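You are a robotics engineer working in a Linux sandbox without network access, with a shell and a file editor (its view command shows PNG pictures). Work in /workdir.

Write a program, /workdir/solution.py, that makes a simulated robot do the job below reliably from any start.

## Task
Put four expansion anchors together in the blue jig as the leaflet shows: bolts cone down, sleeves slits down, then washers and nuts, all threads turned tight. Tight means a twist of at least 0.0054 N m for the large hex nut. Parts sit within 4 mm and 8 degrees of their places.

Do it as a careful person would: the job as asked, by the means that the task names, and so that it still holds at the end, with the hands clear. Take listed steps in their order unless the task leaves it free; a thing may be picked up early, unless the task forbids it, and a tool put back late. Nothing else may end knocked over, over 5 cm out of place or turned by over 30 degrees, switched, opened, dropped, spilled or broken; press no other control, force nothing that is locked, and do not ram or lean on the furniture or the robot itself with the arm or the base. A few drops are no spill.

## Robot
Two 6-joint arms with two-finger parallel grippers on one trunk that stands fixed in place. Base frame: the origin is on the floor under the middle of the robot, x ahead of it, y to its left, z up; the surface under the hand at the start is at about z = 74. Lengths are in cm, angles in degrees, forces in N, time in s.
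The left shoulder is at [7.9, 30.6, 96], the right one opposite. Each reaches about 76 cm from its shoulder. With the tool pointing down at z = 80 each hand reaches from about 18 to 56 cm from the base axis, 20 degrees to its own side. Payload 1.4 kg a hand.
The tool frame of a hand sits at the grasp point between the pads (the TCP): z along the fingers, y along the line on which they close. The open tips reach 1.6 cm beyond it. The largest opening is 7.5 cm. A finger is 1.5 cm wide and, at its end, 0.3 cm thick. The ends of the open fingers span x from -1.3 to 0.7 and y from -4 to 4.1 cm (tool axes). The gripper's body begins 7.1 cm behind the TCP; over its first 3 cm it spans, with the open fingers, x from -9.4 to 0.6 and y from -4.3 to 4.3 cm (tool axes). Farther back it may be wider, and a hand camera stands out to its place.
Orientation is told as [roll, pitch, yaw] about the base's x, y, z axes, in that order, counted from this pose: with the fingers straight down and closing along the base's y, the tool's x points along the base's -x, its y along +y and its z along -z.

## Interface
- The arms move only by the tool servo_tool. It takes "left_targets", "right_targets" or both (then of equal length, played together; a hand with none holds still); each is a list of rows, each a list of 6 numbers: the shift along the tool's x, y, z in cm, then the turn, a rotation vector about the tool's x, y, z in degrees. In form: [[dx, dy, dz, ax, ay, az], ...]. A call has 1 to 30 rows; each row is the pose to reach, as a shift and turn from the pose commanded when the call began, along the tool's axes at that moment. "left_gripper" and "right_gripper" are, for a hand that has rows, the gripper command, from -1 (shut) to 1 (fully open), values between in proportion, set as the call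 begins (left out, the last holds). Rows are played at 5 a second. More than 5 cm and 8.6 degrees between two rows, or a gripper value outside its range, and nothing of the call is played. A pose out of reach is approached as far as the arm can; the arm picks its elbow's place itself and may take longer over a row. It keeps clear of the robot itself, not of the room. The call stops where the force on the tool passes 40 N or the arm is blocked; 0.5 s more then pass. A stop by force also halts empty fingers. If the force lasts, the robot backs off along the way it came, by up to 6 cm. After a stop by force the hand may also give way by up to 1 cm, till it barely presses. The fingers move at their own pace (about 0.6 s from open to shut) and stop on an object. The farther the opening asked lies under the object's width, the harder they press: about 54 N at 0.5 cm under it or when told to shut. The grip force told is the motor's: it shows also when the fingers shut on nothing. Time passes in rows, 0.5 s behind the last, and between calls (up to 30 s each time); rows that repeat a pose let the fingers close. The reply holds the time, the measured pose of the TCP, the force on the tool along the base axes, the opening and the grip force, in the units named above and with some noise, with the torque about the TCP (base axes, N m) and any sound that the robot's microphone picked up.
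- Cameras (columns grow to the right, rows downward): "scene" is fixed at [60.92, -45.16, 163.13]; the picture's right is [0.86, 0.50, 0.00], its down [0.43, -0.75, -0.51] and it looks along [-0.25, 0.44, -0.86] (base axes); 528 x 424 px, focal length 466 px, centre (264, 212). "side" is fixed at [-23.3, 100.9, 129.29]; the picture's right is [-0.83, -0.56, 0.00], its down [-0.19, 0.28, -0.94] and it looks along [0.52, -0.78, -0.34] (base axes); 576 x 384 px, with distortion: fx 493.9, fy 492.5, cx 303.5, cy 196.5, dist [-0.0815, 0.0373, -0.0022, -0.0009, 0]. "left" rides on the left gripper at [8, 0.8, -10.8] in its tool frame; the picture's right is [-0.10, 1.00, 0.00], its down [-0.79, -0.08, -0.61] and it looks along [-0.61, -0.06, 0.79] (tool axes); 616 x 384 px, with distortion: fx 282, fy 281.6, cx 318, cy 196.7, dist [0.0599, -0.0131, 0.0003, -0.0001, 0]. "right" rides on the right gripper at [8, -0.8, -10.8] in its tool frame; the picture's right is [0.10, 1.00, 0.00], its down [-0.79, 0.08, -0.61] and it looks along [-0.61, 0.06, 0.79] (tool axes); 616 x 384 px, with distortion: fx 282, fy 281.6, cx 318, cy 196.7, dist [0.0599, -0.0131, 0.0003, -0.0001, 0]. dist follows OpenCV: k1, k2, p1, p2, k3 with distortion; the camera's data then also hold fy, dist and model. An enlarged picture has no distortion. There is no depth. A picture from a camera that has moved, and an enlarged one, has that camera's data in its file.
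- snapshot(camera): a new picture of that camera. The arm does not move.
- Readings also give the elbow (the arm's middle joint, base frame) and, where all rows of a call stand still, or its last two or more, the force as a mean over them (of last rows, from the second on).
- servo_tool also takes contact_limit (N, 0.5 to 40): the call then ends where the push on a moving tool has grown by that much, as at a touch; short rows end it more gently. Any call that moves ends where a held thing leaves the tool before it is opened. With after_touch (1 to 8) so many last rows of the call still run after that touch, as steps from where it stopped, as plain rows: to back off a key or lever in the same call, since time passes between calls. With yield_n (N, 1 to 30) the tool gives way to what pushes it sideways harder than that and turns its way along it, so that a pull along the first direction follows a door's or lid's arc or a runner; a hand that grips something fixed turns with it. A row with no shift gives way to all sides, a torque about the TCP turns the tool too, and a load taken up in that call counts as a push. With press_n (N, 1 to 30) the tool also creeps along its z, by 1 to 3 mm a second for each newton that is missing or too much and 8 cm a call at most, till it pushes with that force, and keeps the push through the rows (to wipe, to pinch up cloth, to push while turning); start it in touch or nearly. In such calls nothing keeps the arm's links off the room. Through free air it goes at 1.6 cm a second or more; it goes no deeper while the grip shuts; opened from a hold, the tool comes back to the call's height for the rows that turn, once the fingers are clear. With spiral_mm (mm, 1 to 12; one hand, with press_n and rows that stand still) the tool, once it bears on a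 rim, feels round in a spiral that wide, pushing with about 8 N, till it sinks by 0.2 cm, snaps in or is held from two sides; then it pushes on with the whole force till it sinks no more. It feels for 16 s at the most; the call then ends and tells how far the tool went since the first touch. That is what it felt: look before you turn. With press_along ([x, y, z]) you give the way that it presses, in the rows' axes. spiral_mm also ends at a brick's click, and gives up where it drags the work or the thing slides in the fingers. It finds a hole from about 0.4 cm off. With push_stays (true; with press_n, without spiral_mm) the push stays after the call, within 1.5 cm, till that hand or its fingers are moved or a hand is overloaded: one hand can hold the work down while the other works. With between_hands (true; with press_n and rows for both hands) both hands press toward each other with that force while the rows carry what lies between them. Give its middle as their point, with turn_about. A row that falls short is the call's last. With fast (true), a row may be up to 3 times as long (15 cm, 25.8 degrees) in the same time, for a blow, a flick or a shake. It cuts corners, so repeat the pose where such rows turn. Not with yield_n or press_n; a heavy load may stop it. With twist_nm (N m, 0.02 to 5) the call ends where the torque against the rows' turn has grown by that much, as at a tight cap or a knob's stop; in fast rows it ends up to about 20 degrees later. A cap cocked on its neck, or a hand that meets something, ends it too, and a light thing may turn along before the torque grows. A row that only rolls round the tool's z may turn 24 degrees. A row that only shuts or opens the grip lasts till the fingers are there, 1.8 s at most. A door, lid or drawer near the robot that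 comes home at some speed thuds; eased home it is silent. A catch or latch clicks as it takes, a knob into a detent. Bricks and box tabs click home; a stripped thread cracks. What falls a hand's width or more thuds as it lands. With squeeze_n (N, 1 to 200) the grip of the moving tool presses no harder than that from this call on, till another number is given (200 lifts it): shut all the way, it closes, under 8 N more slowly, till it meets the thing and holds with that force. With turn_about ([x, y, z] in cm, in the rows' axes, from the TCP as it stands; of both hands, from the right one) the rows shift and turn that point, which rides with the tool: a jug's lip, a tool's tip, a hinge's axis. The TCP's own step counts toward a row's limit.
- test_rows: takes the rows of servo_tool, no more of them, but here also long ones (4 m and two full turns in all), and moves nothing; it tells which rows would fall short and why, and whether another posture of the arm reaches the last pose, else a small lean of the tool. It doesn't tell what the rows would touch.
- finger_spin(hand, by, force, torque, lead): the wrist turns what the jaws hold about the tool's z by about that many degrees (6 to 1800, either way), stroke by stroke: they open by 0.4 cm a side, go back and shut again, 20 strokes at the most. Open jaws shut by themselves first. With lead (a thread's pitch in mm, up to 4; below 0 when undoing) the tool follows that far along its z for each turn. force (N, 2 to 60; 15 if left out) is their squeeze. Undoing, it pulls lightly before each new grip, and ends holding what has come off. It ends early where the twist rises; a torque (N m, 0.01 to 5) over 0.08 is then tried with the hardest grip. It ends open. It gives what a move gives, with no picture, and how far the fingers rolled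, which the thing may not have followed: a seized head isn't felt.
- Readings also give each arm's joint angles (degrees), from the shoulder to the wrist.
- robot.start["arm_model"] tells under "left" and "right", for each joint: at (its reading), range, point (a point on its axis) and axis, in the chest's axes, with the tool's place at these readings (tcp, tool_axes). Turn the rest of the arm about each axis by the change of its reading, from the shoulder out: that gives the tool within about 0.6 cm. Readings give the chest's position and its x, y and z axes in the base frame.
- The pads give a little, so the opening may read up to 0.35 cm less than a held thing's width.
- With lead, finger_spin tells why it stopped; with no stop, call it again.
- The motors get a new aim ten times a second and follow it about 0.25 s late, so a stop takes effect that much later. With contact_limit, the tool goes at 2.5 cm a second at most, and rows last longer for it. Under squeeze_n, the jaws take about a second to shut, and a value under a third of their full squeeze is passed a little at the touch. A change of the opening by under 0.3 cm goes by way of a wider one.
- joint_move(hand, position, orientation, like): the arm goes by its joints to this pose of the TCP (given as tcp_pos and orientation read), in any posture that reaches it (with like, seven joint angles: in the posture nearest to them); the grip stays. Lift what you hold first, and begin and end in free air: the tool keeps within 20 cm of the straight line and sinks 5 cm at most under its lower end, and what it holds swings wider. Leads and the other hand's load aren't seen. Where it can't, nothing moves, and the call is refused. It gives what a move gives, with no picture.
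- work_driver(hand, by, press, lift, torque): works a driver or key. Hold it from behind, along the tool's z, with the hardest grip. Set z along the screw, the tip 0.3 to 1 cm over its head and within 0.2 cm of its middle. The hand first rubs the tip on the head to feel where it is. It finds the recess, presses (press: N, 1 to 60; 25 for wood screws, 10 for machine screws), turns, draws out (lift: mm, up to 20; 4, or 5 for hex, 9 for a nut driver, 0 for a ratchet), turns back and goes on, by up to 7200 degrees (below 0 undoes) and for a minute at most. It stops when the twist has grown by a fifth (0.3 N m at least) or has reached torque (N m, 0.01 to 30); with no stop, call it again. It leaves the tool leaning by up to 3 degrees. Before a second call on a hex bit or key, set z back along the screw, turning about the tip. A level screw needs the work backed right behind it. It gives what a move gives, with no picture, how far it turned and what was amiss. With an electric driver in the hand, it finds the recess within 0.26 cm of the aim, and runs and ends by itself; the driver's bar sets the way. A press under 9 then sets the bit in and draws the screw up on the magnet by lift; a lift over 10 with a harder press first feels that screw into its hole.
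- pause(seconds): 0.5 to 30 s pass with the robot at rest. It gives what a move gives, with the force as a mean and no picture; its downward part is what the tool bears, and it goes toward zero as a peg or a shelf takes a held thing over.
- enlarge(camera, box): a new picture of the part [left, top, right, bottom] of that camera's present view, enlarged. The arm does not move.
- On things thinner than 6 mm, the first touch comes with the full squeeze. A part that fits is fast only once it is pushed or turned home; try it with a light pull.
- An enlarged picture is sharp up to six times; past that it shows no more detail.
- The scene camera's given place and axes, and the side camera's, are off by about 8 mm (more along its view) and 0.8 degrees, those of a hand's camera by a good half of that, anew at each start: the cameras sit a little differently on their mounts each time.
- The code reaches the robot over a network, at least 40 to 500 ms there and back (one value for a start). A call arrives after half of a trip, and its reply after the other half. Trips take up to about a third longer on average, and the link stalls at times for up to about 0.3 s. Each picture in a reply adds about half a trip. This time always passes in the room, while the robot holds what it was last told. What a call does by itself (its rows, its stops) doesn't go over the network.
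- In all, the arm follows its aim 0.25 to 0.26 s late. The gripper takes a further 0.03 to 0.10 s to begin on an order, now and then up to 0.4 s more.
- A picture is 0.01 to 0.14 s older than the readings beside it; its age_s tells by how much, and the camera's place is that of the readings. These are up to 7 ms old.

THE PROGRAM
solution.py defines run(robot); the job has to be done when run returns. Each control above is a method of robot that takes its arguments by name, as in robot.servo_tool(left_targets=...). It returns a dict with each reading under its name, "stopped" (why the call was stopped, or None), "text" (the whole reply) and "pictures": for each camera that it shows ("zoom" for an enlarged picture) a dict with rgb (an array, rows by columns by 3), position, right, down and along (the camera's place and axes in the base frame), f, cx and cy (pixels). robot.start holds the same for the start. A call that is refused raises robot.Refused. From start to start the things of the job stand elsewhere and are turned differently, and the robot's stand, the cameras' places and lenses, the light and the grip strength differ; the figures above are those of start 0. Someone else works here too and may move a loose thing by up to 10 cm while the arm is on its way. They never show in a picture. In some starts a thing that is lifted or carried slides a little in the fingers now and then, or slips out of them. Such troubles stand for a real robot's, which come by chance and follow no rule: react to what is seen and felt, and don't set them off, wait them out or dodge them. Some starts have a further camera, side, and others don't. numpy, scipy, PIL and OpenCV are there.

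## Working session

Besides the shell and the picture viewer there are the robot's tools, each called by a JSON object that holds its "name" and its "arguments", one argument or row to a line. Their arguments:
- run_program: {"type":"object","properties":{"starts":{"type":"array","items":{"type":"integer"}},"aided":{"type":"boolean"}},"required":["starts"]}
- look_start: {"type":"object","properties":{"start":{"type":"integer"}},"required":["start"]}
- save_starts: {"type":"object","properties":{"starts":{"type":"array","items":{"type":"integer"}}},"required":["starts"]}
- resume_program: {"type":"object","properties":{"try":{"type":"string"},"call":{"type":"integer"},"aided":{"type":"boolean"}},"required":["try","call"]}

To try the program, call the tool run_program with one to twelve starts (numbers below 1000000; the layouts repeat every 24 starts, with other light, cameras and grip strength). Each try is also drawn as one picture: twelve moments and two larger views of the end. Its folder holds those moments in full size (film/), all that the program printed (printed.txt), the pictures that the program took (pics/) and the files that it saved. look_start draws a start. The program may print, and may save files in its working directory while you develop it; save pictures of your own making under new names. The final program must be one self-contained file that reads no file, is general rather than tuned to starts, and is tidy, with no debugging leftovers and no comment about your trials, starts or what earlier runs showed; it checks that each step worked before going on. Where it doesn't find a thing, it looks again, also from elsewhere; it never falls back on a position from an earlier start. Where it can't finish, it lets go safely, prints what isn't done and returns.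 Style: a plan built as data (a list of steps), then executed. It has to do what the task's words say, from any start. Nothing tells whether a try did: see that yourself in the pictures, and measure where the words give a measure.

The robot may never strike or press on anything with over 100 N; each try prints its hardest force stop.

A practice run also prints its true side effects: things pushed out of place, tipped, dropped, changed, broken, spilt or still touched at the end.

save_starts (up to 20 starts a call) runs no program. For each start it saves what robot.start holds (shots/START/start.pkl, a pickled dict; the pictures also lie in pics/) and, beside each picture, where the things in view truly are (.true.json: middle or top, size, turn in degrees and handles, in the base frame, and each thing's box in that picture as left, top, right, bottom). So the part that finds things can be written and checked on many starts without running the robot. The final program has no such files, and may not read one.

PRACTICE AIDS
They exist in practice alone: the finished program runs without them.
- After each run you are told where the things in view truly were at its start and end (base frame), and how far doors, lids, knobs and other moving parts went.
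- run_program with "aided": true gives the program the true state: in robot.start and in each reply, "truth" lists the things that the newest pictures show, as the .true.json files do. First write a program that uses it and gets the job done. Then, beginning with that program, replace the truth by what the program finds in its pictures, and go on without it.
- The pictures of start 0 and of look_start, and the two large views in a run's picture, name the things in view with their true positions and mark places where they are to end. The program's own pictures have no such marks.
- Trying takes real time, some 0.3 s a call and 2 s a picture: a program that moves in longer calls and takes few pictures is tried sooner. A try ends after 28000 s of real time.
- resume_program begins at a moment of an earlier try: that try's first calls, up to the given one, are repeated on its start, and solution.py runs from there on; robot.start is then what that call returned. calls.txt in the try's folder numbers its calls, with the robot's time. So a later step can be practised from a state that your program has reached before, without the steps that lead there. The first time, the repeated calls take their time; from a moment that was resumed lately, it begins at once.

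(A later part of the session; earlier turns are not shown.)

```bash
cd /workdir; cat dev/src/d_arm.py dev/src/e_find.py
```

```text
# ---------------------------------------------------------------------- arms

JOINTS = [0, 1, 3, 4, 5, 6]
MOUNTS = {"left": nudge(np.array([-28.42, -31.36, 91.76, 7.984, 0.784, -10.70])),
          "right": nudge(np.array([-30.555, -27.713, 81.09, 7.984, -0.79, -10.737]))}
# Doubt in an arm's model: joint zeros, joint sag, the stand's turn and shift, the camera's turn
# about the finger tips. The left arm sets the frame, so the right one may stand farther off in it.
ARM_DOUBT = {side: np.array([2.5] * 6 + [0.3, 0.3, 0.6] + [0.4, 0.4, 0.1, off, off, 0.3] + [0.25] * 3)
             for side, off in (("left", 0.3), ("right", 2.0))}


def angle_about(axis, a, b):
    a, b = a - axis * (a @ axis), b - axis * (b @ axis)
    return math.degrees(math.atan2(np.cross(a, b) @ axis, a @ b))


class Arm:
    """One arm. All poses are true ones: the readings, corrected by what the camera has shown."""

    def __init__(self, robot, side):
        self.robot, self.side = robot, side
        self.sign = 1 if side == "left" else -1
        model = robot.start["arm_model"][side]
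        chest = np.array(robot.start["chest position"])
        self.at = np.array(model["at"])[JOINTS]
        self.range = np.array(model["range"])[JOINTS]
        self.axes = unit(np.array(model["axis"])[JOINTS])
        self.points = np.array(model["point"])[JOINTS] + chest
        self.home = frame(Rotation.from_matrix(np.array(model["tool_axes"]).T).as_matrix(),
                          model["tcp"] + chest)
        self.wrist = self.points[5] + self.axes[5] * ((self.points[4] - self.points[5]) @ self.axes[5])
        self.errors = np.zeros(len(ARM_DOUBT[side]))
        self.mount = self.seat = MOUNTS[side]
        self.lens = self.wood = None
        self.sightings = []
        self.load = None            # the part in the fingers, with its pose in tool axes
        self.resting = False
        self.take(robot.start)
        self.aim, self.lag = self.told, np.zeros(3)

    # -- readings

    def take(self, reply):
        def get(name):
            return np.array(reply[f"{self.side}_{name}"], float)
        turn = Rotation.from_euler("xyz", get("orientation"), degrees=True).as_matrix()
        self.told = frame(turn @ DOWN, get("tcp_pos"))
        self.joints = get("joint angles")[JOINTS]
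        self.gap = float(get("finger_gap"))
        self.text = reply["text"]

    @property
    def tool(self):
        return self.correction(self.joints) @ self.told

    @property
    def place(self):
        return self.tool[:3, 3]

    @property
    def base(self):
        return self.points[0]

    # -- kinematics

    def chain(self, joints):
        """The joints' axes and points, and the tool's pose."""
        T, axes, points = np.eye(4), [], []
        for axis, point, angle in zip(self.axes, self.points, joints - self.at):
            axes.append(T[:3, :3] @ axis)
            points.append(apply(T, point))
            R = rot(axis * angle)
            T = T @ frame(R, point - R @ point)
        return np.array(axes), np.array(points), T @ self.home

    def correction(self, joints, errors=None, chain=None):
        """What carries the tool from where it is read to where it is."""
        errors = self.errors if errors is None else errors
        axes, points, tool = chain or self.chain(joints)
        weights = ((points[2], 12.0), (points[3], 10.0), (apply(tool, (-4.4, 0, -12)), 12.0))
        offsets = errors[:6].copy()
        for k in range(3):
            load = sum(newton * np.cross(axes[k + 1], at - points[k + 1])[2] for at, newton in weights[k:])
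            offsets[k + 1] -= errors[6 + k] * load / 100
        T = frame(p=points[0]) @ nudge(errors[9:15]) @ frame(p=-points[0])
        for axis, point, angle in zip(axes, points, offsets):
            R = rot(axis * angle)
            T = T @ frame(R, point - R @ point)
        return T

    def solve(self, T):
        """The joint angles of a pose as it is read, or None if it is too far."""
        a, p = self.axes, self.points
        motion = T @ inv(self.home)
        wrist = apply(motion, self.wrist)
        swing = angle_about(a[0], self.wrist - p[0], wrist - p[0])
        back = rot(-a[0] * swing)
        wrist, R = p[0] + back @ (wrist - p[0]), back @ motion[:3, :3]
        side = math.degrees(math.asin(np.clip(R @ a[5] @ a[1], -1, 1)) - math.asin(a[5] @ a[1]))
        side *= np.sign(np.cross(a[4], a[5]) @ a[1])
        pitch = angle_about(a[1], rot(a[4] * side) @ a[5], R @ a[5])
        roll = angle_about(a[5], a[4], rot(-a[4] * side) @ rot(-a[1] * pitch) @ R @ a[4])
        span = wrist - rot(a[1] * pitch) @ (self.wrist - p[3]) - p[1]
        upper, fore = p[2] - p[1], p[3] - p[2]
        bend = (span @ span - upper @ upper - fore @ fore) / (2 * norm(upper) * norm(fore))
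        if abs(bend) > 1:
            return None
        elbow = math.degrees(math.acos(bend)) - angle_about(a[1], upper, fore)
        shoulder = angle_about(a[1], upper + rot(a[1] * elbow) @ fore, span)
        return wrap(self.at + [swing, shoulder, elbow, pitch - shoulder - elbow, side, roll])

    def posture(self, T, rounds=3):
        """The joint readings and the read pose that put the tool at T, or None."""
        joints, told = self.solve(T), T
        for _ in range(rounds):
            if joints is None:
                return None
            told = inv(self.correction(joints)) @ T
            joints = self.solve(told)
        return None if joints is None else (joints, told)

    def ease(self, T):
        """Degrees to spare in the joints at T; below zero where the arm should not go."""
        found = self.posture(T, 1)
        if found is None:
            return -90.0
        joints = found[0]
        spare = min((joints - self.range[:, 0]).min(), (self.range[:, 1] - joints).min(), joints[2] - 30)
        corners = apply(T, [(9, 0, -11), (-9, 0, -9), (-4.4, 0, -17), (-4.4, 7, -9), (-4.4, -7, -9)])
        room = np.maximum(corners[:, 0] - 16, corners[:, 2] - 108).min()
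        return min(spare, 5 * room + 5) if room > 0 else 5 * room

    # -- moving

    def play(self, poses, gap=None, wait=0, **options):
        """Runs through true poses, after some still rows. Tells whether it came to the end without a stop."""
        aims = []
        for T in poses:
            found = self.posture(T)
            aims.append(shifted(found[1] if found else inv(self.correction(self.joints)) @ T, self.lag))
        rows, last, pace = [self.aim] * wait, self.aim, 3 if options.get("fast") else 1
        for aim in aims:
            far, turn = apart(last, aim)
            count = math.ceil(max(far / 4.8, turn / 8.4, 1e-6) / pace)
            rows += [between(last, aim, (k + 1) / count) for k in range(count)]
            last = aim
        self.resting = False
        if gap is not None:
            options.update(self.opening(gap))
        size = math.ceil(len(rows) / math.ceil(len(rows) / 30))
        return all(self.send(rows[first:first + size], **options) for first in range(0, len(rows), size))

    def send(self, rows, **options):
        steps = [np.roll(unnudge(inv(self.aim) @ T), 3).tolist() for T in rows]
        reply = self.robot.servo_tool(**{f"{self.side}_targets": steps}, **options)
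        self.take(reply)
        self.aim = rows[-1]
        if reply["stopped"] or "out of reach" in reply["text"]:
            self.resume()
            return False
        return True

    def resume(self):
        """Takes up from where the arm stands, after a move that it has ended by itself."""
        self.aim, self.lag = self.told, np.zeros(3)

    def line(self, T, step=2.5, rest=1, **options):
        """Moves straight to T, at `step` cm a row."""
        start = self.correction(self.joints) @ shifted(self.aim, -self.lag)
        far, turn = apart(start, T)
        count = math.ceil(max(far / step, turn / 8, 1e-6))
        return self.play([between(start, T, (k + 1) / count) for k in range(count)] + [T] * rest, **options)

    def relax(self):
        """Stops pressing on whatever the hand has come to rest against."""
        self.lag = np.zeros(3)
        self.line(self.tool, 0.5)

    def sweep(self, T):
        """Poses from here to T, evenly in the joints."""
        found = self.posture(T)
        if found is None:
            raise Trouble(f"the {self.side} hand does not reach {np.round(T[:3, 3], 1)}")
        fine = []
        for share in np.linspace(0, 1, 61):
            joints = self.joints + (found[0] - self.joints) * share
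            chain = self.chain(joints)
            fine.append(self.correction(joints, chain=chain) @ chain[2])
        poses = [self.tool]
        for way, after in zip(fine[1:], fine[2:]):
            far, turn = apart(poses[-1], after)
            if far > 3.5 or turn > 8:
                poses.append(way)
        return poses + [T]

    def descend(self, T, heights, point=(0, 0, TIP), **options):
        """Brings a point of the tool down to where it lies at T, by way of some heights over it.

        Each step makes up for part of the last one's miss. None goes back up, since friction
        would then hold the joints on their other side.
        """
        for height in heights:
            self.line(shifted(T, Z * height), 0.7, **options)
            self.correct(shifted(T, Z * height), point)

    def correct(self, T, point):
        """Leads the aim by part of the miss between the tool and T, where it was sent."""
        self.lag = np.clip(self.lag + 0.55 * (apply(T, point) - apply(self.tool, point)), -1.0, 1.0)

    def grip(self, gap, **options):
        """Sets the fingers, with the arm holding still."""
        for _ in range(2):
            if self.send([self.aim] * 4, **self.opening(gap), **options):
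                return

    def opening(self, gap):
        return {f"{self.side}_gripper": float(np.clip(2 * gap / FULL_GAP - 1, -1, 1))}

    # -- looking

    def look(self, points=None, margin=0.0):
        """A picture from the hand: all of it, or enlarged to some points with a margin in cm."""
        if points is None:
            view = View(self.robot.snapshot(camera=self.side)["pictures"][self.side])
            self.lens = view.focal, view.centre, view.size
        else:
            focal, centre, size = self.lens
            local = apply(inv(self.tool @ self.mount), np.atleast_2d(points))
            pixels = local[:, :2] / np.maximum(local[:, 2:], 1) * focal + centre
            half = np.ptp(pixels, axis=0) / 2 + margin * focal / max(local[:, 2].mean(), 1)
            half = size * np.clip((half / size).max(), 1 / 12, 1 / 2)
            middle = np.clip((pixels.min(0) + pixels.max(0)) / 2, half, size - half)
            box = np.round(np.r_[middle - half, middle + half]).astype(int).tolist()
            view = View(self.robot.enlarge(camera=self.side, box=box)["pictures"]["zoom"])
        view.joints = self.joints
        self.locate(view)
        for hull in gripper_hulls(self.gap):
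            view.hide(apply(view.tool, hull), 0.15 if points is None else 0.06)
        return view

    def locate(self, view):
        """Gives a picture the true poses of its camera and of the tool."""
        view.read = view.told @ inv(MOUNTS[self.side])
        view.tool = self.correction(view.joints) @ view.read
        view.pose = view.tool @ self.mount

    def find_fingers(self):
        """Measures how the camera sits on the hand, from the fingers' outline."""
        wide = self.look()
        views = [wide, self.look(apply(self.tool, (0, 0, 0.3)), 3.25)]
        for view in views:
            view.pose, view.hidden[:] = MOUNTS[self.side], 0
        shape = finger_shape(self.gap)
        start = search(wide, shape, [np.eye(4)], 0.12, 1.6 * X, 1.6 * Y, 1.6 * Z)[1]
        for some in (views[:1], views):
            fit = Fit(some, shape, np.eye(4), [0.2, 0.2, 0.2, 0.4, 0.4, 0.4], start=start)
            start = fit.pose
        self.seat = self.mount = inv(fit.pose) @ MOUNTS[self.side]
        return fit.score

    def note(self, view, thing, fit):
        """Keeps a sighting of a thing for the calibration."""
        jitter = np.diag(np.array([0.08, 0.08, 0.12, 0.05, 0.05, 0.03]) ** 2)
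        weigh = np.linalg.inv(np.linalg.cholesky(fit.covariance + jitter))
        self.sightings.append((view.joints, view.read, thing, inv(view.pose) @ fit.pose, weigh))

    def calibrate(self, fixed):
        """Fits the arm's model to its sightings, and the level poses of all things sighted but one.

        Returns those poses and each sighting's miss.
        """
        things = list(dict.fromkeys(sighting[2] for sighting in self.sightings))
        chains = [self.chain(sighting[0]) for sighting in self.sightings]
        spread, count, tips = ARM_DOUBT[self.side], len(self.errors), frame(p=(0, 0, TIP))

        def unpack(x):
            errors = x[:count] * spread
            poses = {thing: thing.pose @ flat(*w * (3, 3, 10) * (thing is not fixed), 0)
                     for thing, w in zip(things, x[count:].reshape(-1, 3))}
            return errors, tips @ frame(rot(errors[15:])) @ inv(tips) @ self.seat, poses

        def misses(x):
            errors, mount, poses = unpack(x)
            return np.concatenate([x] + [
                weigh @ unnudge(inv(self.correction(joints, errors, chain) @ read @ mount @ seen) @ poses[thing])
                for chain, (joints, read, thing, seen, weigh) in zip(chains, self.sightings)])

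        start = np.r_[self.errors / spread, np.zeros(3 * len(things))]
        result = least_squares(misses, start, loss="soft_l1", f_scale=2.0, ftol=1e-4)
        self.errors, self.mount, poses = unpack(result.x)
        return poses, abs(result.fun[len(start):]).reshape(-1, 6).max(1)


# ------------------------------------------------------------------- finding

def doubt(T, about, turns, shifts):
    """The doubt in a pose for a Fit, from turns about a point and from shifts, in the room's axes."""
    R, lever = T[:3, :3].T, T[:3, 3] - about
    return np.array([np.r_[R @ turn, R @ np.cross(np.radians(turn), lever)] for turn in turns]
                    + [np.r_[0, 0, 0, R @ shift] for shift in shifts]).T


def camera_doubt(view, T, turn, shift):
    """The doubt in the camera's pose, as a doubt in the pose T of a thing that it sees."""
    return doubt(T, view.eye, turn * np.eye(3), shift * np.eye(3))


def dark_holes(view):
    """Pixels of dark round spots in the jig's deep blue."""
    red, green, blue = np.moveaxis(view.image, -1, 0)
    body = (blue > 1.35 * red) & (blue > 1.2 * green) & (blue > 25)
    around = cv2.morphologyEx(blue, cv2.MORPH_CLOSE, np.ones((35, 35), np.uint8))
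    labels, _ = ndi.label((blue < 0.55 * around) & (view.hidden == 0))
    spots = []
    for index, box in enumerate(ndi.find_objects(labels), 1):
        box = tuple(slice(max(s.start - 7, 0), s.stop + 7) for s in box)
        spot = labels[box] == index
        if not 20 < spot.sum() < 1200:
            continue
        rim = ndi.binary_dilation(spot, iterations=6) & ~ndi.binary_dilation(spot, iterations=2)
        if body[box][rim].mean() > 0.8:
            row, column = ndi.center_of_mass(spot)
            spots.append((column + box[1].start, row + box[0].start))
    return np.array(spots).reshape(-1, 2)


def spot_jig(view):
    """The empty jig, from a row of four holes anywhere in the picture, or None."""
    pixels = dark_holes(view)
    spots = view.on_level(pixels, JIG_TOP - 0.15)
    best = None
    for i, j in itertools.combinations(range(len(spots)), 2):
        if not 16.5 < norm(spots[j] - spots[i]) < 23.5:
            continue
        thirds = [spots[i] + (spots[j] - spots[i]) * k / 3 for k in (1, 2)]
        inner = [int(np.argmin(np.linalg.norm(spots - p, axis=1))) for p in thirds]
        if max(norm(spots[k] - p) for k, p in zip(inner, thirds)) > 1.0:
            continue
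        guess = frame(rot(Z * bearing(spots[j] - spots[i])), (spots[i] + spots[j]) / 2 + 0.15 * Z)
        root = np.hstack([camera_doubt(view, guess, 3.0, 0.6), np.diag([0, 0, 9, 3, 3, 0])[:, 2:5]])
        holes, seen = [(x, 0, -0.15) for x in HOLES], pixels[[i, *inner, j]]
        w = least_squares(lambda w: np.r_[w, 2 * (view.project(apply(guess @ nudge(root @ w), holes))
                                                  - seen).ravel()], np.zeros(9)).x
        fit = Fit(view, jig_shape(), guess @ nudge(root @ w), [3, 2, 2, 0.5, 0.5, 0.5])
        if fit.score > 0.55 and (best is None or fit.score > best.score):
            best = fit
    return best

def refit(view, shape, T, reach, turn, slack):
    """Finds a level thing again within `reach` cm and `turn` degrees of T.

    `slack` is the doubt in the camera's turn and shift.
    """
    yaws = np.linspace(-turn, turn, 2 * math.ceil(turn / 3) + 1)
    start = search(view, shape, [T @ frame(rot(Z * yaw)) for yaw in yaws], max(0.12, reach / 16),
                   reach * X, reach * Y)[1]
    root = np.hstack([camera_doubt(view, start, *slack), np.diag([0, 0, 2, 0.5, 0.5, 0])[:, 2:5]])
    return Fit(view, shape, start, root, (7, 5, 4, 3, 2, 2) if reach > 2 else (4, 3, 2, 2))


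def table_cells(step):
    xs, ys = np.meshgrid(np.arange(8, 84, step), np.arange(-56, 80, step), indexing="ij")
    return np.stack([xs, ys, np.full(xs.shape, TABLE + 0.3)], -1)


def steepness(view, cells):
    """How squarely a picture looks down on each cell; zero where it does not show it."""
    local = apply(inv(view.pose), cells)
    return view.shows(view.project(cells)) * (local[..., 2] > 5) * (view.eye[2] - TABLE) ** 2 / (local ** 2).sum(-1)


def table_tint(views):
    """The tint of the bare table in these pictures."""
    cells = table_cells(1.0)
    tints = np.vstack([view.sample(view.project(cells), view.tint())[steepness(view, cells) > 0.4]
                       for view in views])
    return np.median(tints[tints[:, 0] < np.percentile(tints[:, 0], 10) + 0.25], 0)


class TableMap:
    """The table from above: for each cell, how surely it is bare, blue or white."""

    STEP = 0.5

    def __init__(self, views):
        self.cells, wood = table_cells(self.STEP), table_tint(views)
        votes, weights = 0, 0
        for view in views:
            pixels, weight = view.project(self.cells), steepness(view, self.cells)
            blue, green = np.moveaxis(view.sample(pixels, view.tint()) - wood, -1, 0)
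            bright = view.sample(pixels).min(-1) > 80
            votes = votes + weight * np.array([(abs(blue) < 0.22) & (abs(green) < 0.1), blue > 0.85,
                                               (blue > 0.22) & (blue < 0.8) & bright])
            weights = weights + weight
        self.seen = weights > 0.1
        self.bare, self.blue, self.white = (votes / (weights + 0.01)).astype(np.float32)

    def best(self, patches, allowed, turn):
        """The level pose at which some patches, each (map, x0, x1, y0, y1), cover their maps best."""
        xs, ys = np.meshgrid(*[np.arange(-50, 51) * self.STEP] * 2, indexing="ij")
        found = []
        for yaw in np.arange(-turn, turn + 0.1, 2.0):
            x, y, _ = np.moveaxis(np.dstack([xs, ys, xs * 0]) @ rot(Z * yaw), -1, 0)
            score = 0
            for values, x0, x1, y0, y1 in patches:
                kernel = ((x > x0) & (x < x1) & (y > y0) & (y < y1)).astype(np.float32)
                score = score + cv2.filter2D(values, -1, kernel / kernel.sum(), borderType=cv2.BORDER_CONSTANT)
            score = score * allowed / len(patches)
            at = np.unravel_index(score.argmax(), score.shape)
            found.append((score[at], *self.cells[at][:2], yaw))
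        score, x, y, yaw = max(found)
        return flat(x, y, yaw) if score > 0.55 else None

    def tray(self, name, allowed):
        a, b = TRAY_HALF[name]
        inside = [(self.blue, x, x + a, y, y + b) for x in (-a, 0) for y in (-b, 0)]
        around = [(self.bare, -a - 2, -a, -b, b), (self.bare, a, a + 2, -b, b),
                  (self.bare, -a, a, -b - 2, -b), (self.bare, -a, a, b, b + 2)]
        return self.best(inside + around, allowed, 30)

    def leaflet(self):
        """The middle of the leaflet's front foot."""
        half = LEAFLET_HALF
        patches = [(self.white, 0, 2, -half, 0), (self.white, 0, 2, 0, half), (self.white, 0, 8, -half, half),
                   (self.bare, -2, 0, -half, half)]
        return self.best(patches, self.cells[..., 0] > 30, 20)

    def front(self):
        """The x of the table's near edge."""
        return self.cells[np.argmax((self.bare > 0.5).sum(1) * self.STEP > 15), 0, 0]


def scan(view, wood, shape, poses, count):
    """Places in a wide picture where a metal part may lie in one of the poses, the likeliest first."""
    blue = view.tint()[..., 0] - wood[0]
    bright = view.image.mean(-1) > 0.6 * cv2.blur(view.image.mean(-1), (31, 31))
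    metal = ((blue > 0.2) & (blue < 0.9) & bright & (view.hidden == 0)).astype(np.uint8)
    metal = cv2.GaussianBlur(cv2.morphologyEx(metal, cv2.MORPH_OPEN, np.ones((2, 2))).astype(np.float32), (0, 0), 2.5)
    maps = view.edge_maps(1.3) * np.clip(0.2 + 3 * metal, 0, 1) + 0.15 * metal
    maps[:, view.hidden > 0] = 0.05
    cells = table_cells(0.25)
    usable = (steepness(view, cells) > 0.3) & (view.sample(view.project(cells), cv2.dilate(metal, np.ones((9, 9)))) > 0.1)
    scores, cells = np.zeros((len(poses), *usable.shape)), cells * [1, 1, 0]
    for i, j in itertools.product(*(range(0, size, 32) for size in usable.shape)):
        tile = np.s_[i:i + 32, j:j + 32]
        places = cells[tile][usable[tile]]
        for score, T in zip(scores, poses if len(places) else []):
            score[tile][usable[tile]] = match(view, maps, shape, shifted(T, places[0]), places - places[0])
    best, found = scores.max(0), []
    while len(found) < count and best.max() > 0.13:
        i, j = np.unravel_index(best.argmax(), best.shape)
        found.append((best[i, j], shifted(poses[scores[:, i, j].argmax()], cells[i, j])))
        best[np.linalg.norm(cells - cells[i, j], axis=-1) < 2.2] = 0
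    return found


def slits_at_origin(view, T):
    """Whether a sleeve's slits, which show as thin dark lines, are at the end taken as its origin."""
    eye = apply(inv(T), view.eye)
    around = np.array([level(bearing(eye) + angle) for angle in np.arange(-62, 63, 2)]) * KINDS["sleeve"].radius
    marks = []
    for heights in (np.linspace(0.3, 2.1, 19), np.linspace(4.5, 6.3, 19)):
        strip = view.sample(view.project(apply(T, around + heights[:, None, None] * Z))).mean((0, 2))
        marks.append(np.log(strip + 5))
    lines = [(ndi.grey_closing(a - b, 11) - (a - b)).max() for a, b in (marks, marks[::-1])]
    return lines[0] > lines[1]


def tip_depth(view, nut):
    """How far the bolt's end lies under the top of the nut, from its rim in the nut's bore."""
    maps, depths = view.edge_maps(1.5), np.arange(-0.3, 0.9, 0.02)
    T = shifted(nut, Z * NUT_HEIGHT)
    scores = match(view, maps, lambda eye: ring(0.45, 0, 40), T, -depths[:, None] * Z)
    return float(depths[scores.argmax()])


def washer_under(view, nut):
    """Whether a washer shows all round the foot of a nut."""
    view = view.without([apply(nut, [1.1 * level(turn) + Z * z for turn in range(0, 360, 60) for z in (0, 1)])], 0.02)
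    start = search(view, WASHER, [flat(*nut[:2, 3], 0, nut[2, 3] - 0.36)], 0.03, 0.15 * X, 0.15 * Y)[1]
    return Fit(view, WASHER, start, [0.3, 0.3, 0, 0.05, 0.05, 0.05]).score > 0.4
```

```bash
cd /workdir; cat dev/src/f_bench.py dev/src/g_plan.py
```

```text
# ----------------------------------------------------------------- the bench

@dataclass(eq=False)
class Thing:
    kind: str
    pose: np.ndarray

    @property
    def place(self):
        return self.pose[:3, 3]


@dataclass(eq=False)
class Part(Thing):
    stowed: bool = False    # whether it lies where its tray is made to hold it
    tried: tuple = ()       # tool poses at which the fingers failed to take it

    @property
    def middle(self):
        return apply(self.pose, Z * KINDS[self.kind].length / 2)

    @property
    def lying(self):
        return abs(self.pose[2, 2]) < 0.6

    @property
    def hull(self):
        return apply(self.pose, drum(KINDS[self.kind].radius, 0, KINDS[self.kind].length))


def lying_pose(kind, middle, yaw):
    """The pose of a part on its side, with the end that goes up pointing along `yaw`."""
    return frame(rot(Z * yaw) @ rot(Y * 90), middle) @ frame(p=-Z * KINDS[kind].length / 2)


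def rolled_pose(kind, spot, yaw):
    """The pose of a part that lies on its side on the table."""
    height, dip = (0.68, 1.6) if kind == "bolt" else (KINDS[kind].radius, 0.0)
    middle = np.r_[spot[:2], TABLE + height]
    return turned(lying_pose(kind, middle, yaw), middle, level(yaw + 90) * dip)


def tray_load(tray):
    """The parts that a tray is made to hold, each in its cradle, on its peg or on the rail."""
    steps = np.arange(4) - 1.5
    if tray.kind == "bolt tray":
        return [Part("bolt", tray.pose @ lying_pose("bolt", (4.4 * k, 0, 2.05), -90), True) for k in steps]
    return [Part(kind, tray.pose @ frame(p=(x, 4.6 * k, z)), True) for k in steps
            for kind, x, z in (("sleeve", 6.0, TRAY_FLOOR), ("washer", 0.0, 1.25))]


def tray_blocks(name):
    """A tray's rims and fittings, each as x, y, half sizes and height."""
    (a, b), steps = TRAY_HALF[name], np.arange(4) - 1.5
    blocks = [block for s in (-1, 1) for block in ((s * (a - 0.2), 0, 0.2, b, TRAY_RIM),
                                                   (0, s * (b - 0.2), a, 0.2, TRAY_RIM))]
    if name == "bolt tray":
        return blocks + [(4.4 * k, y, 1.0, 0.4, 2.0) for k in steps for y in (-2.9, 1.7)]
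    return blocks + [(0, 0, 0.5, 8.8, 1.25)] + [(6.0, 4.6 * k, 0.6, 0.6, 2.0) for k in steps]


@functools.lru_cache(None)
def hand_balls(gap):
    """Balls that outline the hand, each as x, y, z and radius, in tool axes."""
    balls = [(8.3, 0, -11.5, 2.8), (-4.4, 0, -13, 4.5), (-4.4, 0, -18, 5.0)]
    for z in (TIP, 1.2, 0.8, 0.3, -0.4, -1.2, -2.5, -4.0, -5.5):
        thick = np.interp(-z, (-TIP, 1.06, 7.1), (0.3, 0.78, 3.35))
        balls += [(x, side * (gap / 2 + out), z, 0) for x in np.linspace(-0.75 - 0.84 * (TIP - z), 0.48, 5)
                  for side in (-1, 1) for out in (0, thick)]
    balls += [(x, y * wide, z, 0) for x in np.linspace(-9.4, 0.7, 5) for y in np.linspace(-1, 1, 5)
              for z, wide in ((-7.1, 4.3), (-10.0, 6.0))]
    return np.array(balls)


def beside(points, blocks):
    """Level distance from each point to each block; below zero inside."""
    dx, dy = points[..., None, 0] - blocks[:, 0], points[..., None, 1] - blocks[:, 1]
    a = abs(dx * blocks[:, 2] + dy * blocks[:, 3]) - blocks[:, 4]
    b = abs(dy * blocks[:, 2] - dx * blocks[:, 3]) - blocks[:, 5]
    return np.hypot(np.maximum(a, 0), np.maximum(b, 0)) + np.minimum(np.maximum(a, b), 0)


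def room(T, balls, blocks):
    """The least distance between some balls, carried at T, and the blocks."""
    points = apply(T, balls[:, :3])
    side, over = beside(points, blocks), points[:, 2:] - blocks[:, 6]
    distance = np.hypot(np.maximum(side, 0), np.maximum(over, 0)) + np.minimum(np.maximum(side, over), 0)
    return (distance - balls[:, 3:]).min()


def rise(T, balls, blocks, margin):
    """How far some balls, carried at T, must go up to pass over the blocks."""
    points, radii = apply(T, balls[:, :3]), balls[:, 3:] + margin
    return max(0.0, ((blocks[:, 6] + radii - points[:, 2:]) * (beside(points, blocks) < radii)).max())


def block(T, x, y, a, b, height):
    """An upright box on the table: its middle, the direction of its x, its half sizes, its top."""
    return (*apply(T, (x, y, 0))[:2], T[0, 0], T[1, 0], a, b, TABLE + height)


class Bench:
    """What is known of the things on the table."""

    def __init__(self):
        self.jig = self.leaflet = self.front = None
        self.trays, self.loose = [], []
        self.fitted = [[] for _ in HOLES]

    def hole(self, index, height=0.0):
        return apply(self.jig.pose, (HOLES[index], 0, height))

    def parts(self, kind):
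        return [part for part in self.loose if part.kind == kind]

    def tray_at(self, point, margin=0.0):
        for tray in self.trays:
            if (abs(apply(inv(tray.pose), point)[:2]) < np.add(TRAY_HALF[tray.kind], margin)).all():
                return tray
        return None

    def floor(self, point):
        """The height of the surface that a part rests on there."""
        if (abs(apply(inv(self.jig.pose), point)[:2]) < (JIG_LENGTH / 2, JIG_WIDTH / 2)).all():
            return JIG_TOP
        return TABLE + (TRAY_FLOOR if self.tray_at(point) else 0.0)

    def move(self, thing, T):
        """Gives the jig or a tray a new level pose; what lies on a tray goes along."""
        T = flat(*T[:2, 3], yaw_of(T), thing.place[2])
        for part in self.loose:
            if self.tray_at(part.middle) is thing:
                part.pose = T @ inv(thing.pose) @ part.pose
        thing.pose = T

    def shape(self, thing):
        if thing.kind == "jig":
            return jig_shape([k for k, parts in enumerate(self.fitted) if not parts])
        return tray_shape(thing.kind)

    def anchor_hulls(self):
        return [self.hole(k) + drum(max(KINDS[kind].radius for kind in parts), 0, BOLT_TIP)
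                for k, parts in enumerate(self.fitted) if parts]

    def jig_hull(self):
        return apply(self.jig.pose, box_corners(JIG_LENGTH / 2, JIG_WIDTH / 2, -JIG_HEIGHT, 0))

    def leaflet_hull(self):
        return apply(self.leaflet, [(x, s * LEAFLET_HALF, z) for s in (-1, 1) for x, z in ((0, 0), (9, 28), (18, 0))])

    def anchor_blocks(self, but=None):
        radii = {k: max(KINDS[kind].radius for kind in parts) for k, parts in enumerate(self.fitted) if parts}
        return [block(self.jig.pose, HOLES[k], 0, radius, radius, JIG_HEIGHT + BOLT_TIP + 0.1)
                for k, radius in radii.items() if k != but]

    def blocks(self, but=None, floors=True):
        """Everything as upright boxes, but for one thing or the anchor in one hole."""
        everywhere = np.eye(4)
        if self.leaflet is None:
            return np.array([block(everywhere, 0, 0, 200, 200, 10), block(everywhere, 155, 0, 100, 200, 30)])
        blocks = [block(self.leaflet, 9, 0, 9 - 0.3 * z, LEAFLET_HALF, z + 4) for z in range(0, 28, 4)]
        if floors:
            blocks.append(block(everywhere, 0, 0, 200, 200, -0.5))
            blocks += [block(tray.pose, 0, 0, *TRAY_HALF[tray.kind], TRAY_FLOOR - 0.5) for tray in self.trays]
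        blocks += [block(tray.pose, *row) for tray in self.trays for row in tray_blocks(tray.kind)]
        if but is not self.jig:
            blocks += [block(self.jig.pose, 0, 0, JIG_LENGTH / 2, JIG_WIDTH / 2, JIG_HEIGHT)] + self.anchor_blocks(but)
        for part in self.loose:
            if part is not but:
                T = flat(*part.middle[:2], bearing(part.pose[:3, 2 if part.lying else 0]))
                blocks.append(block(T, 0, 0, *apply(inv(T), part.hull).max(0)))
        return np.array(blocks)


# ------------------------------------------------------------------ planning

PAD = np.array([(0.48, 0, -6.0), (0.48, 0, TIP), (-0.75, 0, TIP), (-7.1, 0, -6.0)])
FIRST_TURN = 120                # degrees by which the thread is started


def viewpoint(at, heading, lean, distance):
    """The tool pose from which a place shows in the free part of the hand's picture."""
    R = attitude(heading, lean)
    return frame(R, at - R @ (distance * rot(-Y * 22) @ Z + (8, 0, -10.7)))


@functools.lru_cache(None)
def pad_point(lean, under):
    """The middle of a leaning pad at a height over its lowest corner, in tool axes."""
    R = attitude(0, lean)
    corners = PAD @ R.T
    low = corners[:, 2].argmin()
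    height = corners[low, 2] + under
    middle = np.mean([np.interp(height, edge[:, 2], edge[:, 0]) for edge in (corners[low::-1], corners[low:])])
    return R.T @ (middle, 0, height)


def grasp_choices(part, floor):
    """How a part may be taken. Each choice comes with its cost: headings, leans, rolls about the
    heading, then holds (the height on the part's axis, and how far the tips go under it)."""
    if part.lying:
        along = {"bolt": 4.8, "sleeve": 4.6}.get(part.kind, KINDS[part.kind].length / 2)
        clear = apply(part.pose, Z * along)[2] - floor
        down = bearing(-part.pose[:3, 2])
        return ({down: 0, down + 180: 0.5}, {40: 0, 30: 0.3, 50: 0.3, 15: 0.8},
                {0: 0, 12: 0.3, -12: 0.3, 24: 0.8, -24: 0.8},
                {(along, round(min(1.15, clear - 0.15), 1)): 0, (along, round(min(0.7, clear - 0.35), 1)): 0.4})
    if part.kind == "nut":
        return ({yaw_of(part.pose) + NUT_HOLD + 60 * k + off: abs(off) / 25 for k in range(6) for off in (-16, 0, 16)},
                {0: 0, 10: 0.1, 20: 0.3, 32: 0.6, 45: 1.0, -12: 0.4}, {0: 0},
                {(0.65, 0.45): 0, (0.8, 0.35): 0.5, (0.9, 0.2): 1.6})
    headings = {heading: 0 for heading in range(0, 360, 15)}
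    if part.kind == "washer":
        hold = (0.12, 0.45) if part.place[2] - floor > 0.5 else (0.2, 0.2)
        return headings, {0: 0, 12: 0.1, 24: 0.3, 36: 0.6, 48: 1.0}, {0: 0}, {hold: 0}
    return (headings, {20: 0, 10: 0.2, 30: 0.2, 0: 0.5, 42: 0.6}, {0: 0},
            {(KINDS[part.kind].length - 1.0, 1.0): 0})


@dataclass
class Grasp:
    cost: float
    arm: Arm
    pose: np.ndarray
    gap: float
    clear: float        # from this far above it, the fingers are over the part


def grasps(bench, arms, part):
    """The grasps of a part that the arms can make, the best first."""
    kind = KINDS[part.kind]
    headings, leans, rolls, holds = grasp_choices(part, bench.floor(part.middle))
    blocks = bench.blocks(but=part)
    blocks = blocks[beside(part.middle, blocks) < 24]
    variants = sorted((cost + 1.5 * abs(offset) + 0.3 * (spare < 1), hold, offset, kind.width + spare)
                      for hold, cost in holds.items() for offset in (0, 0.25, -0.25, 0.45, -0.45)
                      for spare in (1.6, 0.8))
    found = []
    for heading, lean, roll in itertools.product(headings, leans, rolls):
        R = rot(level(heading) * roll) @ attitude(heading, lean)

        def pose(hold, offset):
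            return frame(R, apply(part.pose, Z * hold[0]) + offset * level(heading) - R @ pad_point(lean, hold[1]))

        T = pose(*variants[0][1:3])
        clear = part.hull[:, 2].max() - apply(T, PAD)[:, 2].min()
        eases = {arm: arm.ease(shifted(T, Z * (clear + 4))) for arm in arms}
        eases = {arm: min(ease, arm.ease(T)) for arm, ease in eases.items() if ease > 0}
        best = (np.inf,)
        for cost, hold, offset, gap in variants if eases else []:
            if cost < best[0]:
                T = pose(hold, offset)
                space = min(room(T, hand_balls(width), blocks) for width in (gap, kind.width))
                best = min(best, (cost + 5 * max(0.0, 0.4 - space) + 15 * max(0.0, 0.1 - space), hold, offset, gap))
        for arm, ease in eases.items():
            T = pose(*best[1:3])
            cost = (best[0] + headings[heading] + leans[lean] + rolls[roll] + 0.06 * max(0, 14 - ease)
                    + 0.7 * sum(apart(other, T)[1] < 15 for other in part.tried)
                    + 0.3 * (apart(arm.tool, T)[1] > 8) + 0.002 * abs(wrap(heading - bearing(part.middle - arm.base))))
            if ease > 0 and best[0] < 9:
                found.append(Grasp(cost, arm, T, best[3], clear))
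    return sorted(found, key=lambda grasp: grasp.cost)


def spanner(at, heading):
    """The tool pose that holds a nut from above, with the finger tips on either side of a point on its axis."""
    R = attitude(heading)
    return frame(R, at - R @ (-0.25, 0, TIP))


def arc(at, start, end, step):
    """Such poses from one heading to another, at most `step` degrees apart."""
    return [spanner(at, heading) for heading in np.linspace(start, end, math.ceil(abs(end - start) / step - 0.01) + 1)]


def levelling_lean(held):
    """The hand's lean at which a part, held at that pose, stands upright."""
    return math.degrees(math.atan2(-held[0, 2], -held[2, 2]))


def mouth_height(kind):
    """The height over the jig at which a part first meets what it goes into or onto."""
    return 0.0 if kind == "bolt" else BOLT_TIP


def placing(bench, arm, kind, held, hole):
    """The best tool pose that stands a held part at the mouth of its place, or None.

    From there the hand must be able to take it down to its seat and to give a nut its first turn.
    """
    if kind == "washer" and not -20 < levelling_lean(held) < 27:
        return None
    blocks, balls = bench.blocks(but=hole), hand_balls(KINDS[kind].width + 1.6)
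    mouth, poses, scores = bench.hole(hole, mouth_height(kind)), [], []
    for yaw in range(0, 360, 15):
        T = flat(*mouth[:2], yaw, mouth[2]) @ inv(held)
        deep = shifted(T, Z * (KINDS[kind].seat - mouth_height(kind)))
        space = room(deep, balls, blocks)
        ease = min(arm.ease(deep), arm.ease(shifted(T, Z * KINDS[kind].hover))) if space > 0.3 else -90
        poses.append(T)
        scores.append(min(ease, 30) + 4 * min(space, 2.5) if ease > 1 else -90)
    scores = np.min([np.roll(scores, k) for k in range(FIRST_TURN // 15 + 1 if kind == "nut" else 1)], 0)
    return poses[scores.argmax()] if scores.max() > 0 else None


def jig_routes(bench, arm, goals):
    """Ways to slide the jig to one of some goals, the best first, each with the parts in its way.

    A goal is a cost, x, y and the turn from where the jig stands; a way is rows of x, y and yaw.
    """
    start = np.array([*bench.jig.place[:2], yaw_of(bench.jig.pose)])
    areas = [(tray.pose, 0, *TRAY_HALF[tray.kind]) for tray in bench.trays] + [(bench.leaflet, 9, 9, LEAFLET_HALF)]
    blocks = np.array([block(T, x, 0, a, b, 1) for T, x, a, b in areas])
    corners = np.vstack([apply(T, box_corners(a, b, 0, 0)[::2] + x * X) for T, x, a, b in areas])
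    parts = [part for part in bench.loose if not bench.tray_at(part.middle)]
    spots = np.vstack([corners] + [part.middle for part in parts])
    sizes = np.array([KINDS[part.kind].length / 2 * part.lying + KINDS[part.kind].radius for part in parts])
    rim = [(x, y) for x in np.linspace(-1, 1, 3) * JIG_LENGTH / 2 for y in (-JIG_WIDTH / 2, JIG_WIDTH / 2)]

    def spaces(states):
        """The room between the jig and the fixed things, and between it and each loose part."""
        rows = states.reshape(-1, 3)
        c, s = np.cos(np.radians(rows[:, 2])), np.sin(np.radians(rows[:, 2]))
        points = np.array([(rows[:, 0] + x * c - y * s, rows[:, 1] + x * s + y * c) for x, y in rim]).transpose(2, 0, 1)
        near = beside(spots, np.c_[rows[:, :2], c, s, np.tile((JIG_LENGTH / 2, JIG_WIDTH / 2), (len(rows), 1))]).T
        fixed = np.min([beside(points, blocks).min((1, 2)), near[:, :len(corners)].min(1),
                        points[..., 0].min(1) - max(bench.front - 5, 12), rows[:, 0] - bench.front - 4], 0)
        return fixed.reshape(states.shape[:-1]), (near[:, len(corners):] - sizes).reshape(*states.shape[:-1], -1)

    def costs(ways):
        fixed, loose = spaces(ways)
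        hit = loose.min(1) < np.minimum(1.3, loose_now - 0.2)
        roll = ways[..., 2] - np.degrees(np.arctan2(ways[..., 1] - arm.base[1], ways[..., 0] - arm.base[0]))
        roll = np.minimum(*(abs(wrap(roll + heading)).max(1) for heading in (0, 180)))
        return (20 * np.maximum(min(1.2, fixed_now) - fixed.min(1), 0) + 0.5 * (np.maximum(3 - fixed, 0) ** 2).mean(1)
                + np.where(hit, 1.2, 0.5 * np.maximum(np.minimum(2.5, loose_now) - loose.min(1), 0)).sum(1)
                + np.maximum(roll - 106, 0)), hit

    fixed_now, loose_now = spaces(start)
    ends = np.array([(x, y, start[2] + turn) for _, x, y, turn in goals])
    prices = np.array([goal[0] for goal in goals])
    order = np.argsort(prices + costs(ends[:, None])[0])
    bends = np.array(list(itertools.product((0.3, 0.7), range(-12, 13, 3), range(-12, 13, 3), np.linspace(0, 1, 5))))
    found, shares = [], np.linspace(0, 1, 15)[:, None]
    for side in (-1, 1):
        for k in [k for k in order if side * goals[k][3] >= 0][:4]:
            vias = start + np.c_[bends[:, :1] * (ends[k] - start)[:2] + bends[:, 1:3], bends[:, 3] * goals[k][3]]
            ways = np.concatenate([start + (vias[:, None] - start) * shares,
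                                   vias[:, None] + (ends[k] - vias[:, None]) * shares[1:]], 1)
            cost, hit = costs(ways)
            cost += prices[k] + 0.03 * np.linalg.norm(np.diff(ways, axis=1) * (1, 1, 0.3), axis=2).sum(1)
            found += [(cost[i], ways[i], list(itertools.compress(parts, hit[i]))) for i in np.argsort(cost)[:60:6]]
    return [(way, parts) for cost, way, parts in sorted(found, key=lambda route: route[0]) if cost < 30]


def jig_grip(bench, arm, way):
    """A hold on the jig, in its own axes, with which the arm can follow a way; or None."""
    blocks, anchors, balls = bench.blocks(but=bench.jig), bench.anchor_blocks(), hand_balls(FULL_GAP)
    ends = [flat(*way[k], JIG_TOP) for k in (0, -1)]
    for along, lean in sorted(itertools.product((0, 3, -3, 6, -6), (0, 10, 22)), key=lambda c: abs(c[0]) + c[1] / 4):
        for heading, depth in itertools.product((0, 180), (2.2, 1.7, 1.3)):
            R = attitude(heading, lean)
            grip = frame(R, (along, 0, -0.4 * depth) - R @ pad_point(lean, 0.6 * depth))
            if (min(room(T @ grip, balls, blocks) for T in ends) > 0.2
                    and (not anchors or room(ends[0] @ grip, balls, np.array(anchors)) > 0.6)
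                    and all(arm.ease(shifted(T @ grip, Z * 8)) > 0 for T in ends)
                    and all(arm.ease(flat(*state, JIG_TOP) @ grip) > 4 for state in way[::4])):
                return grip
    return None
```

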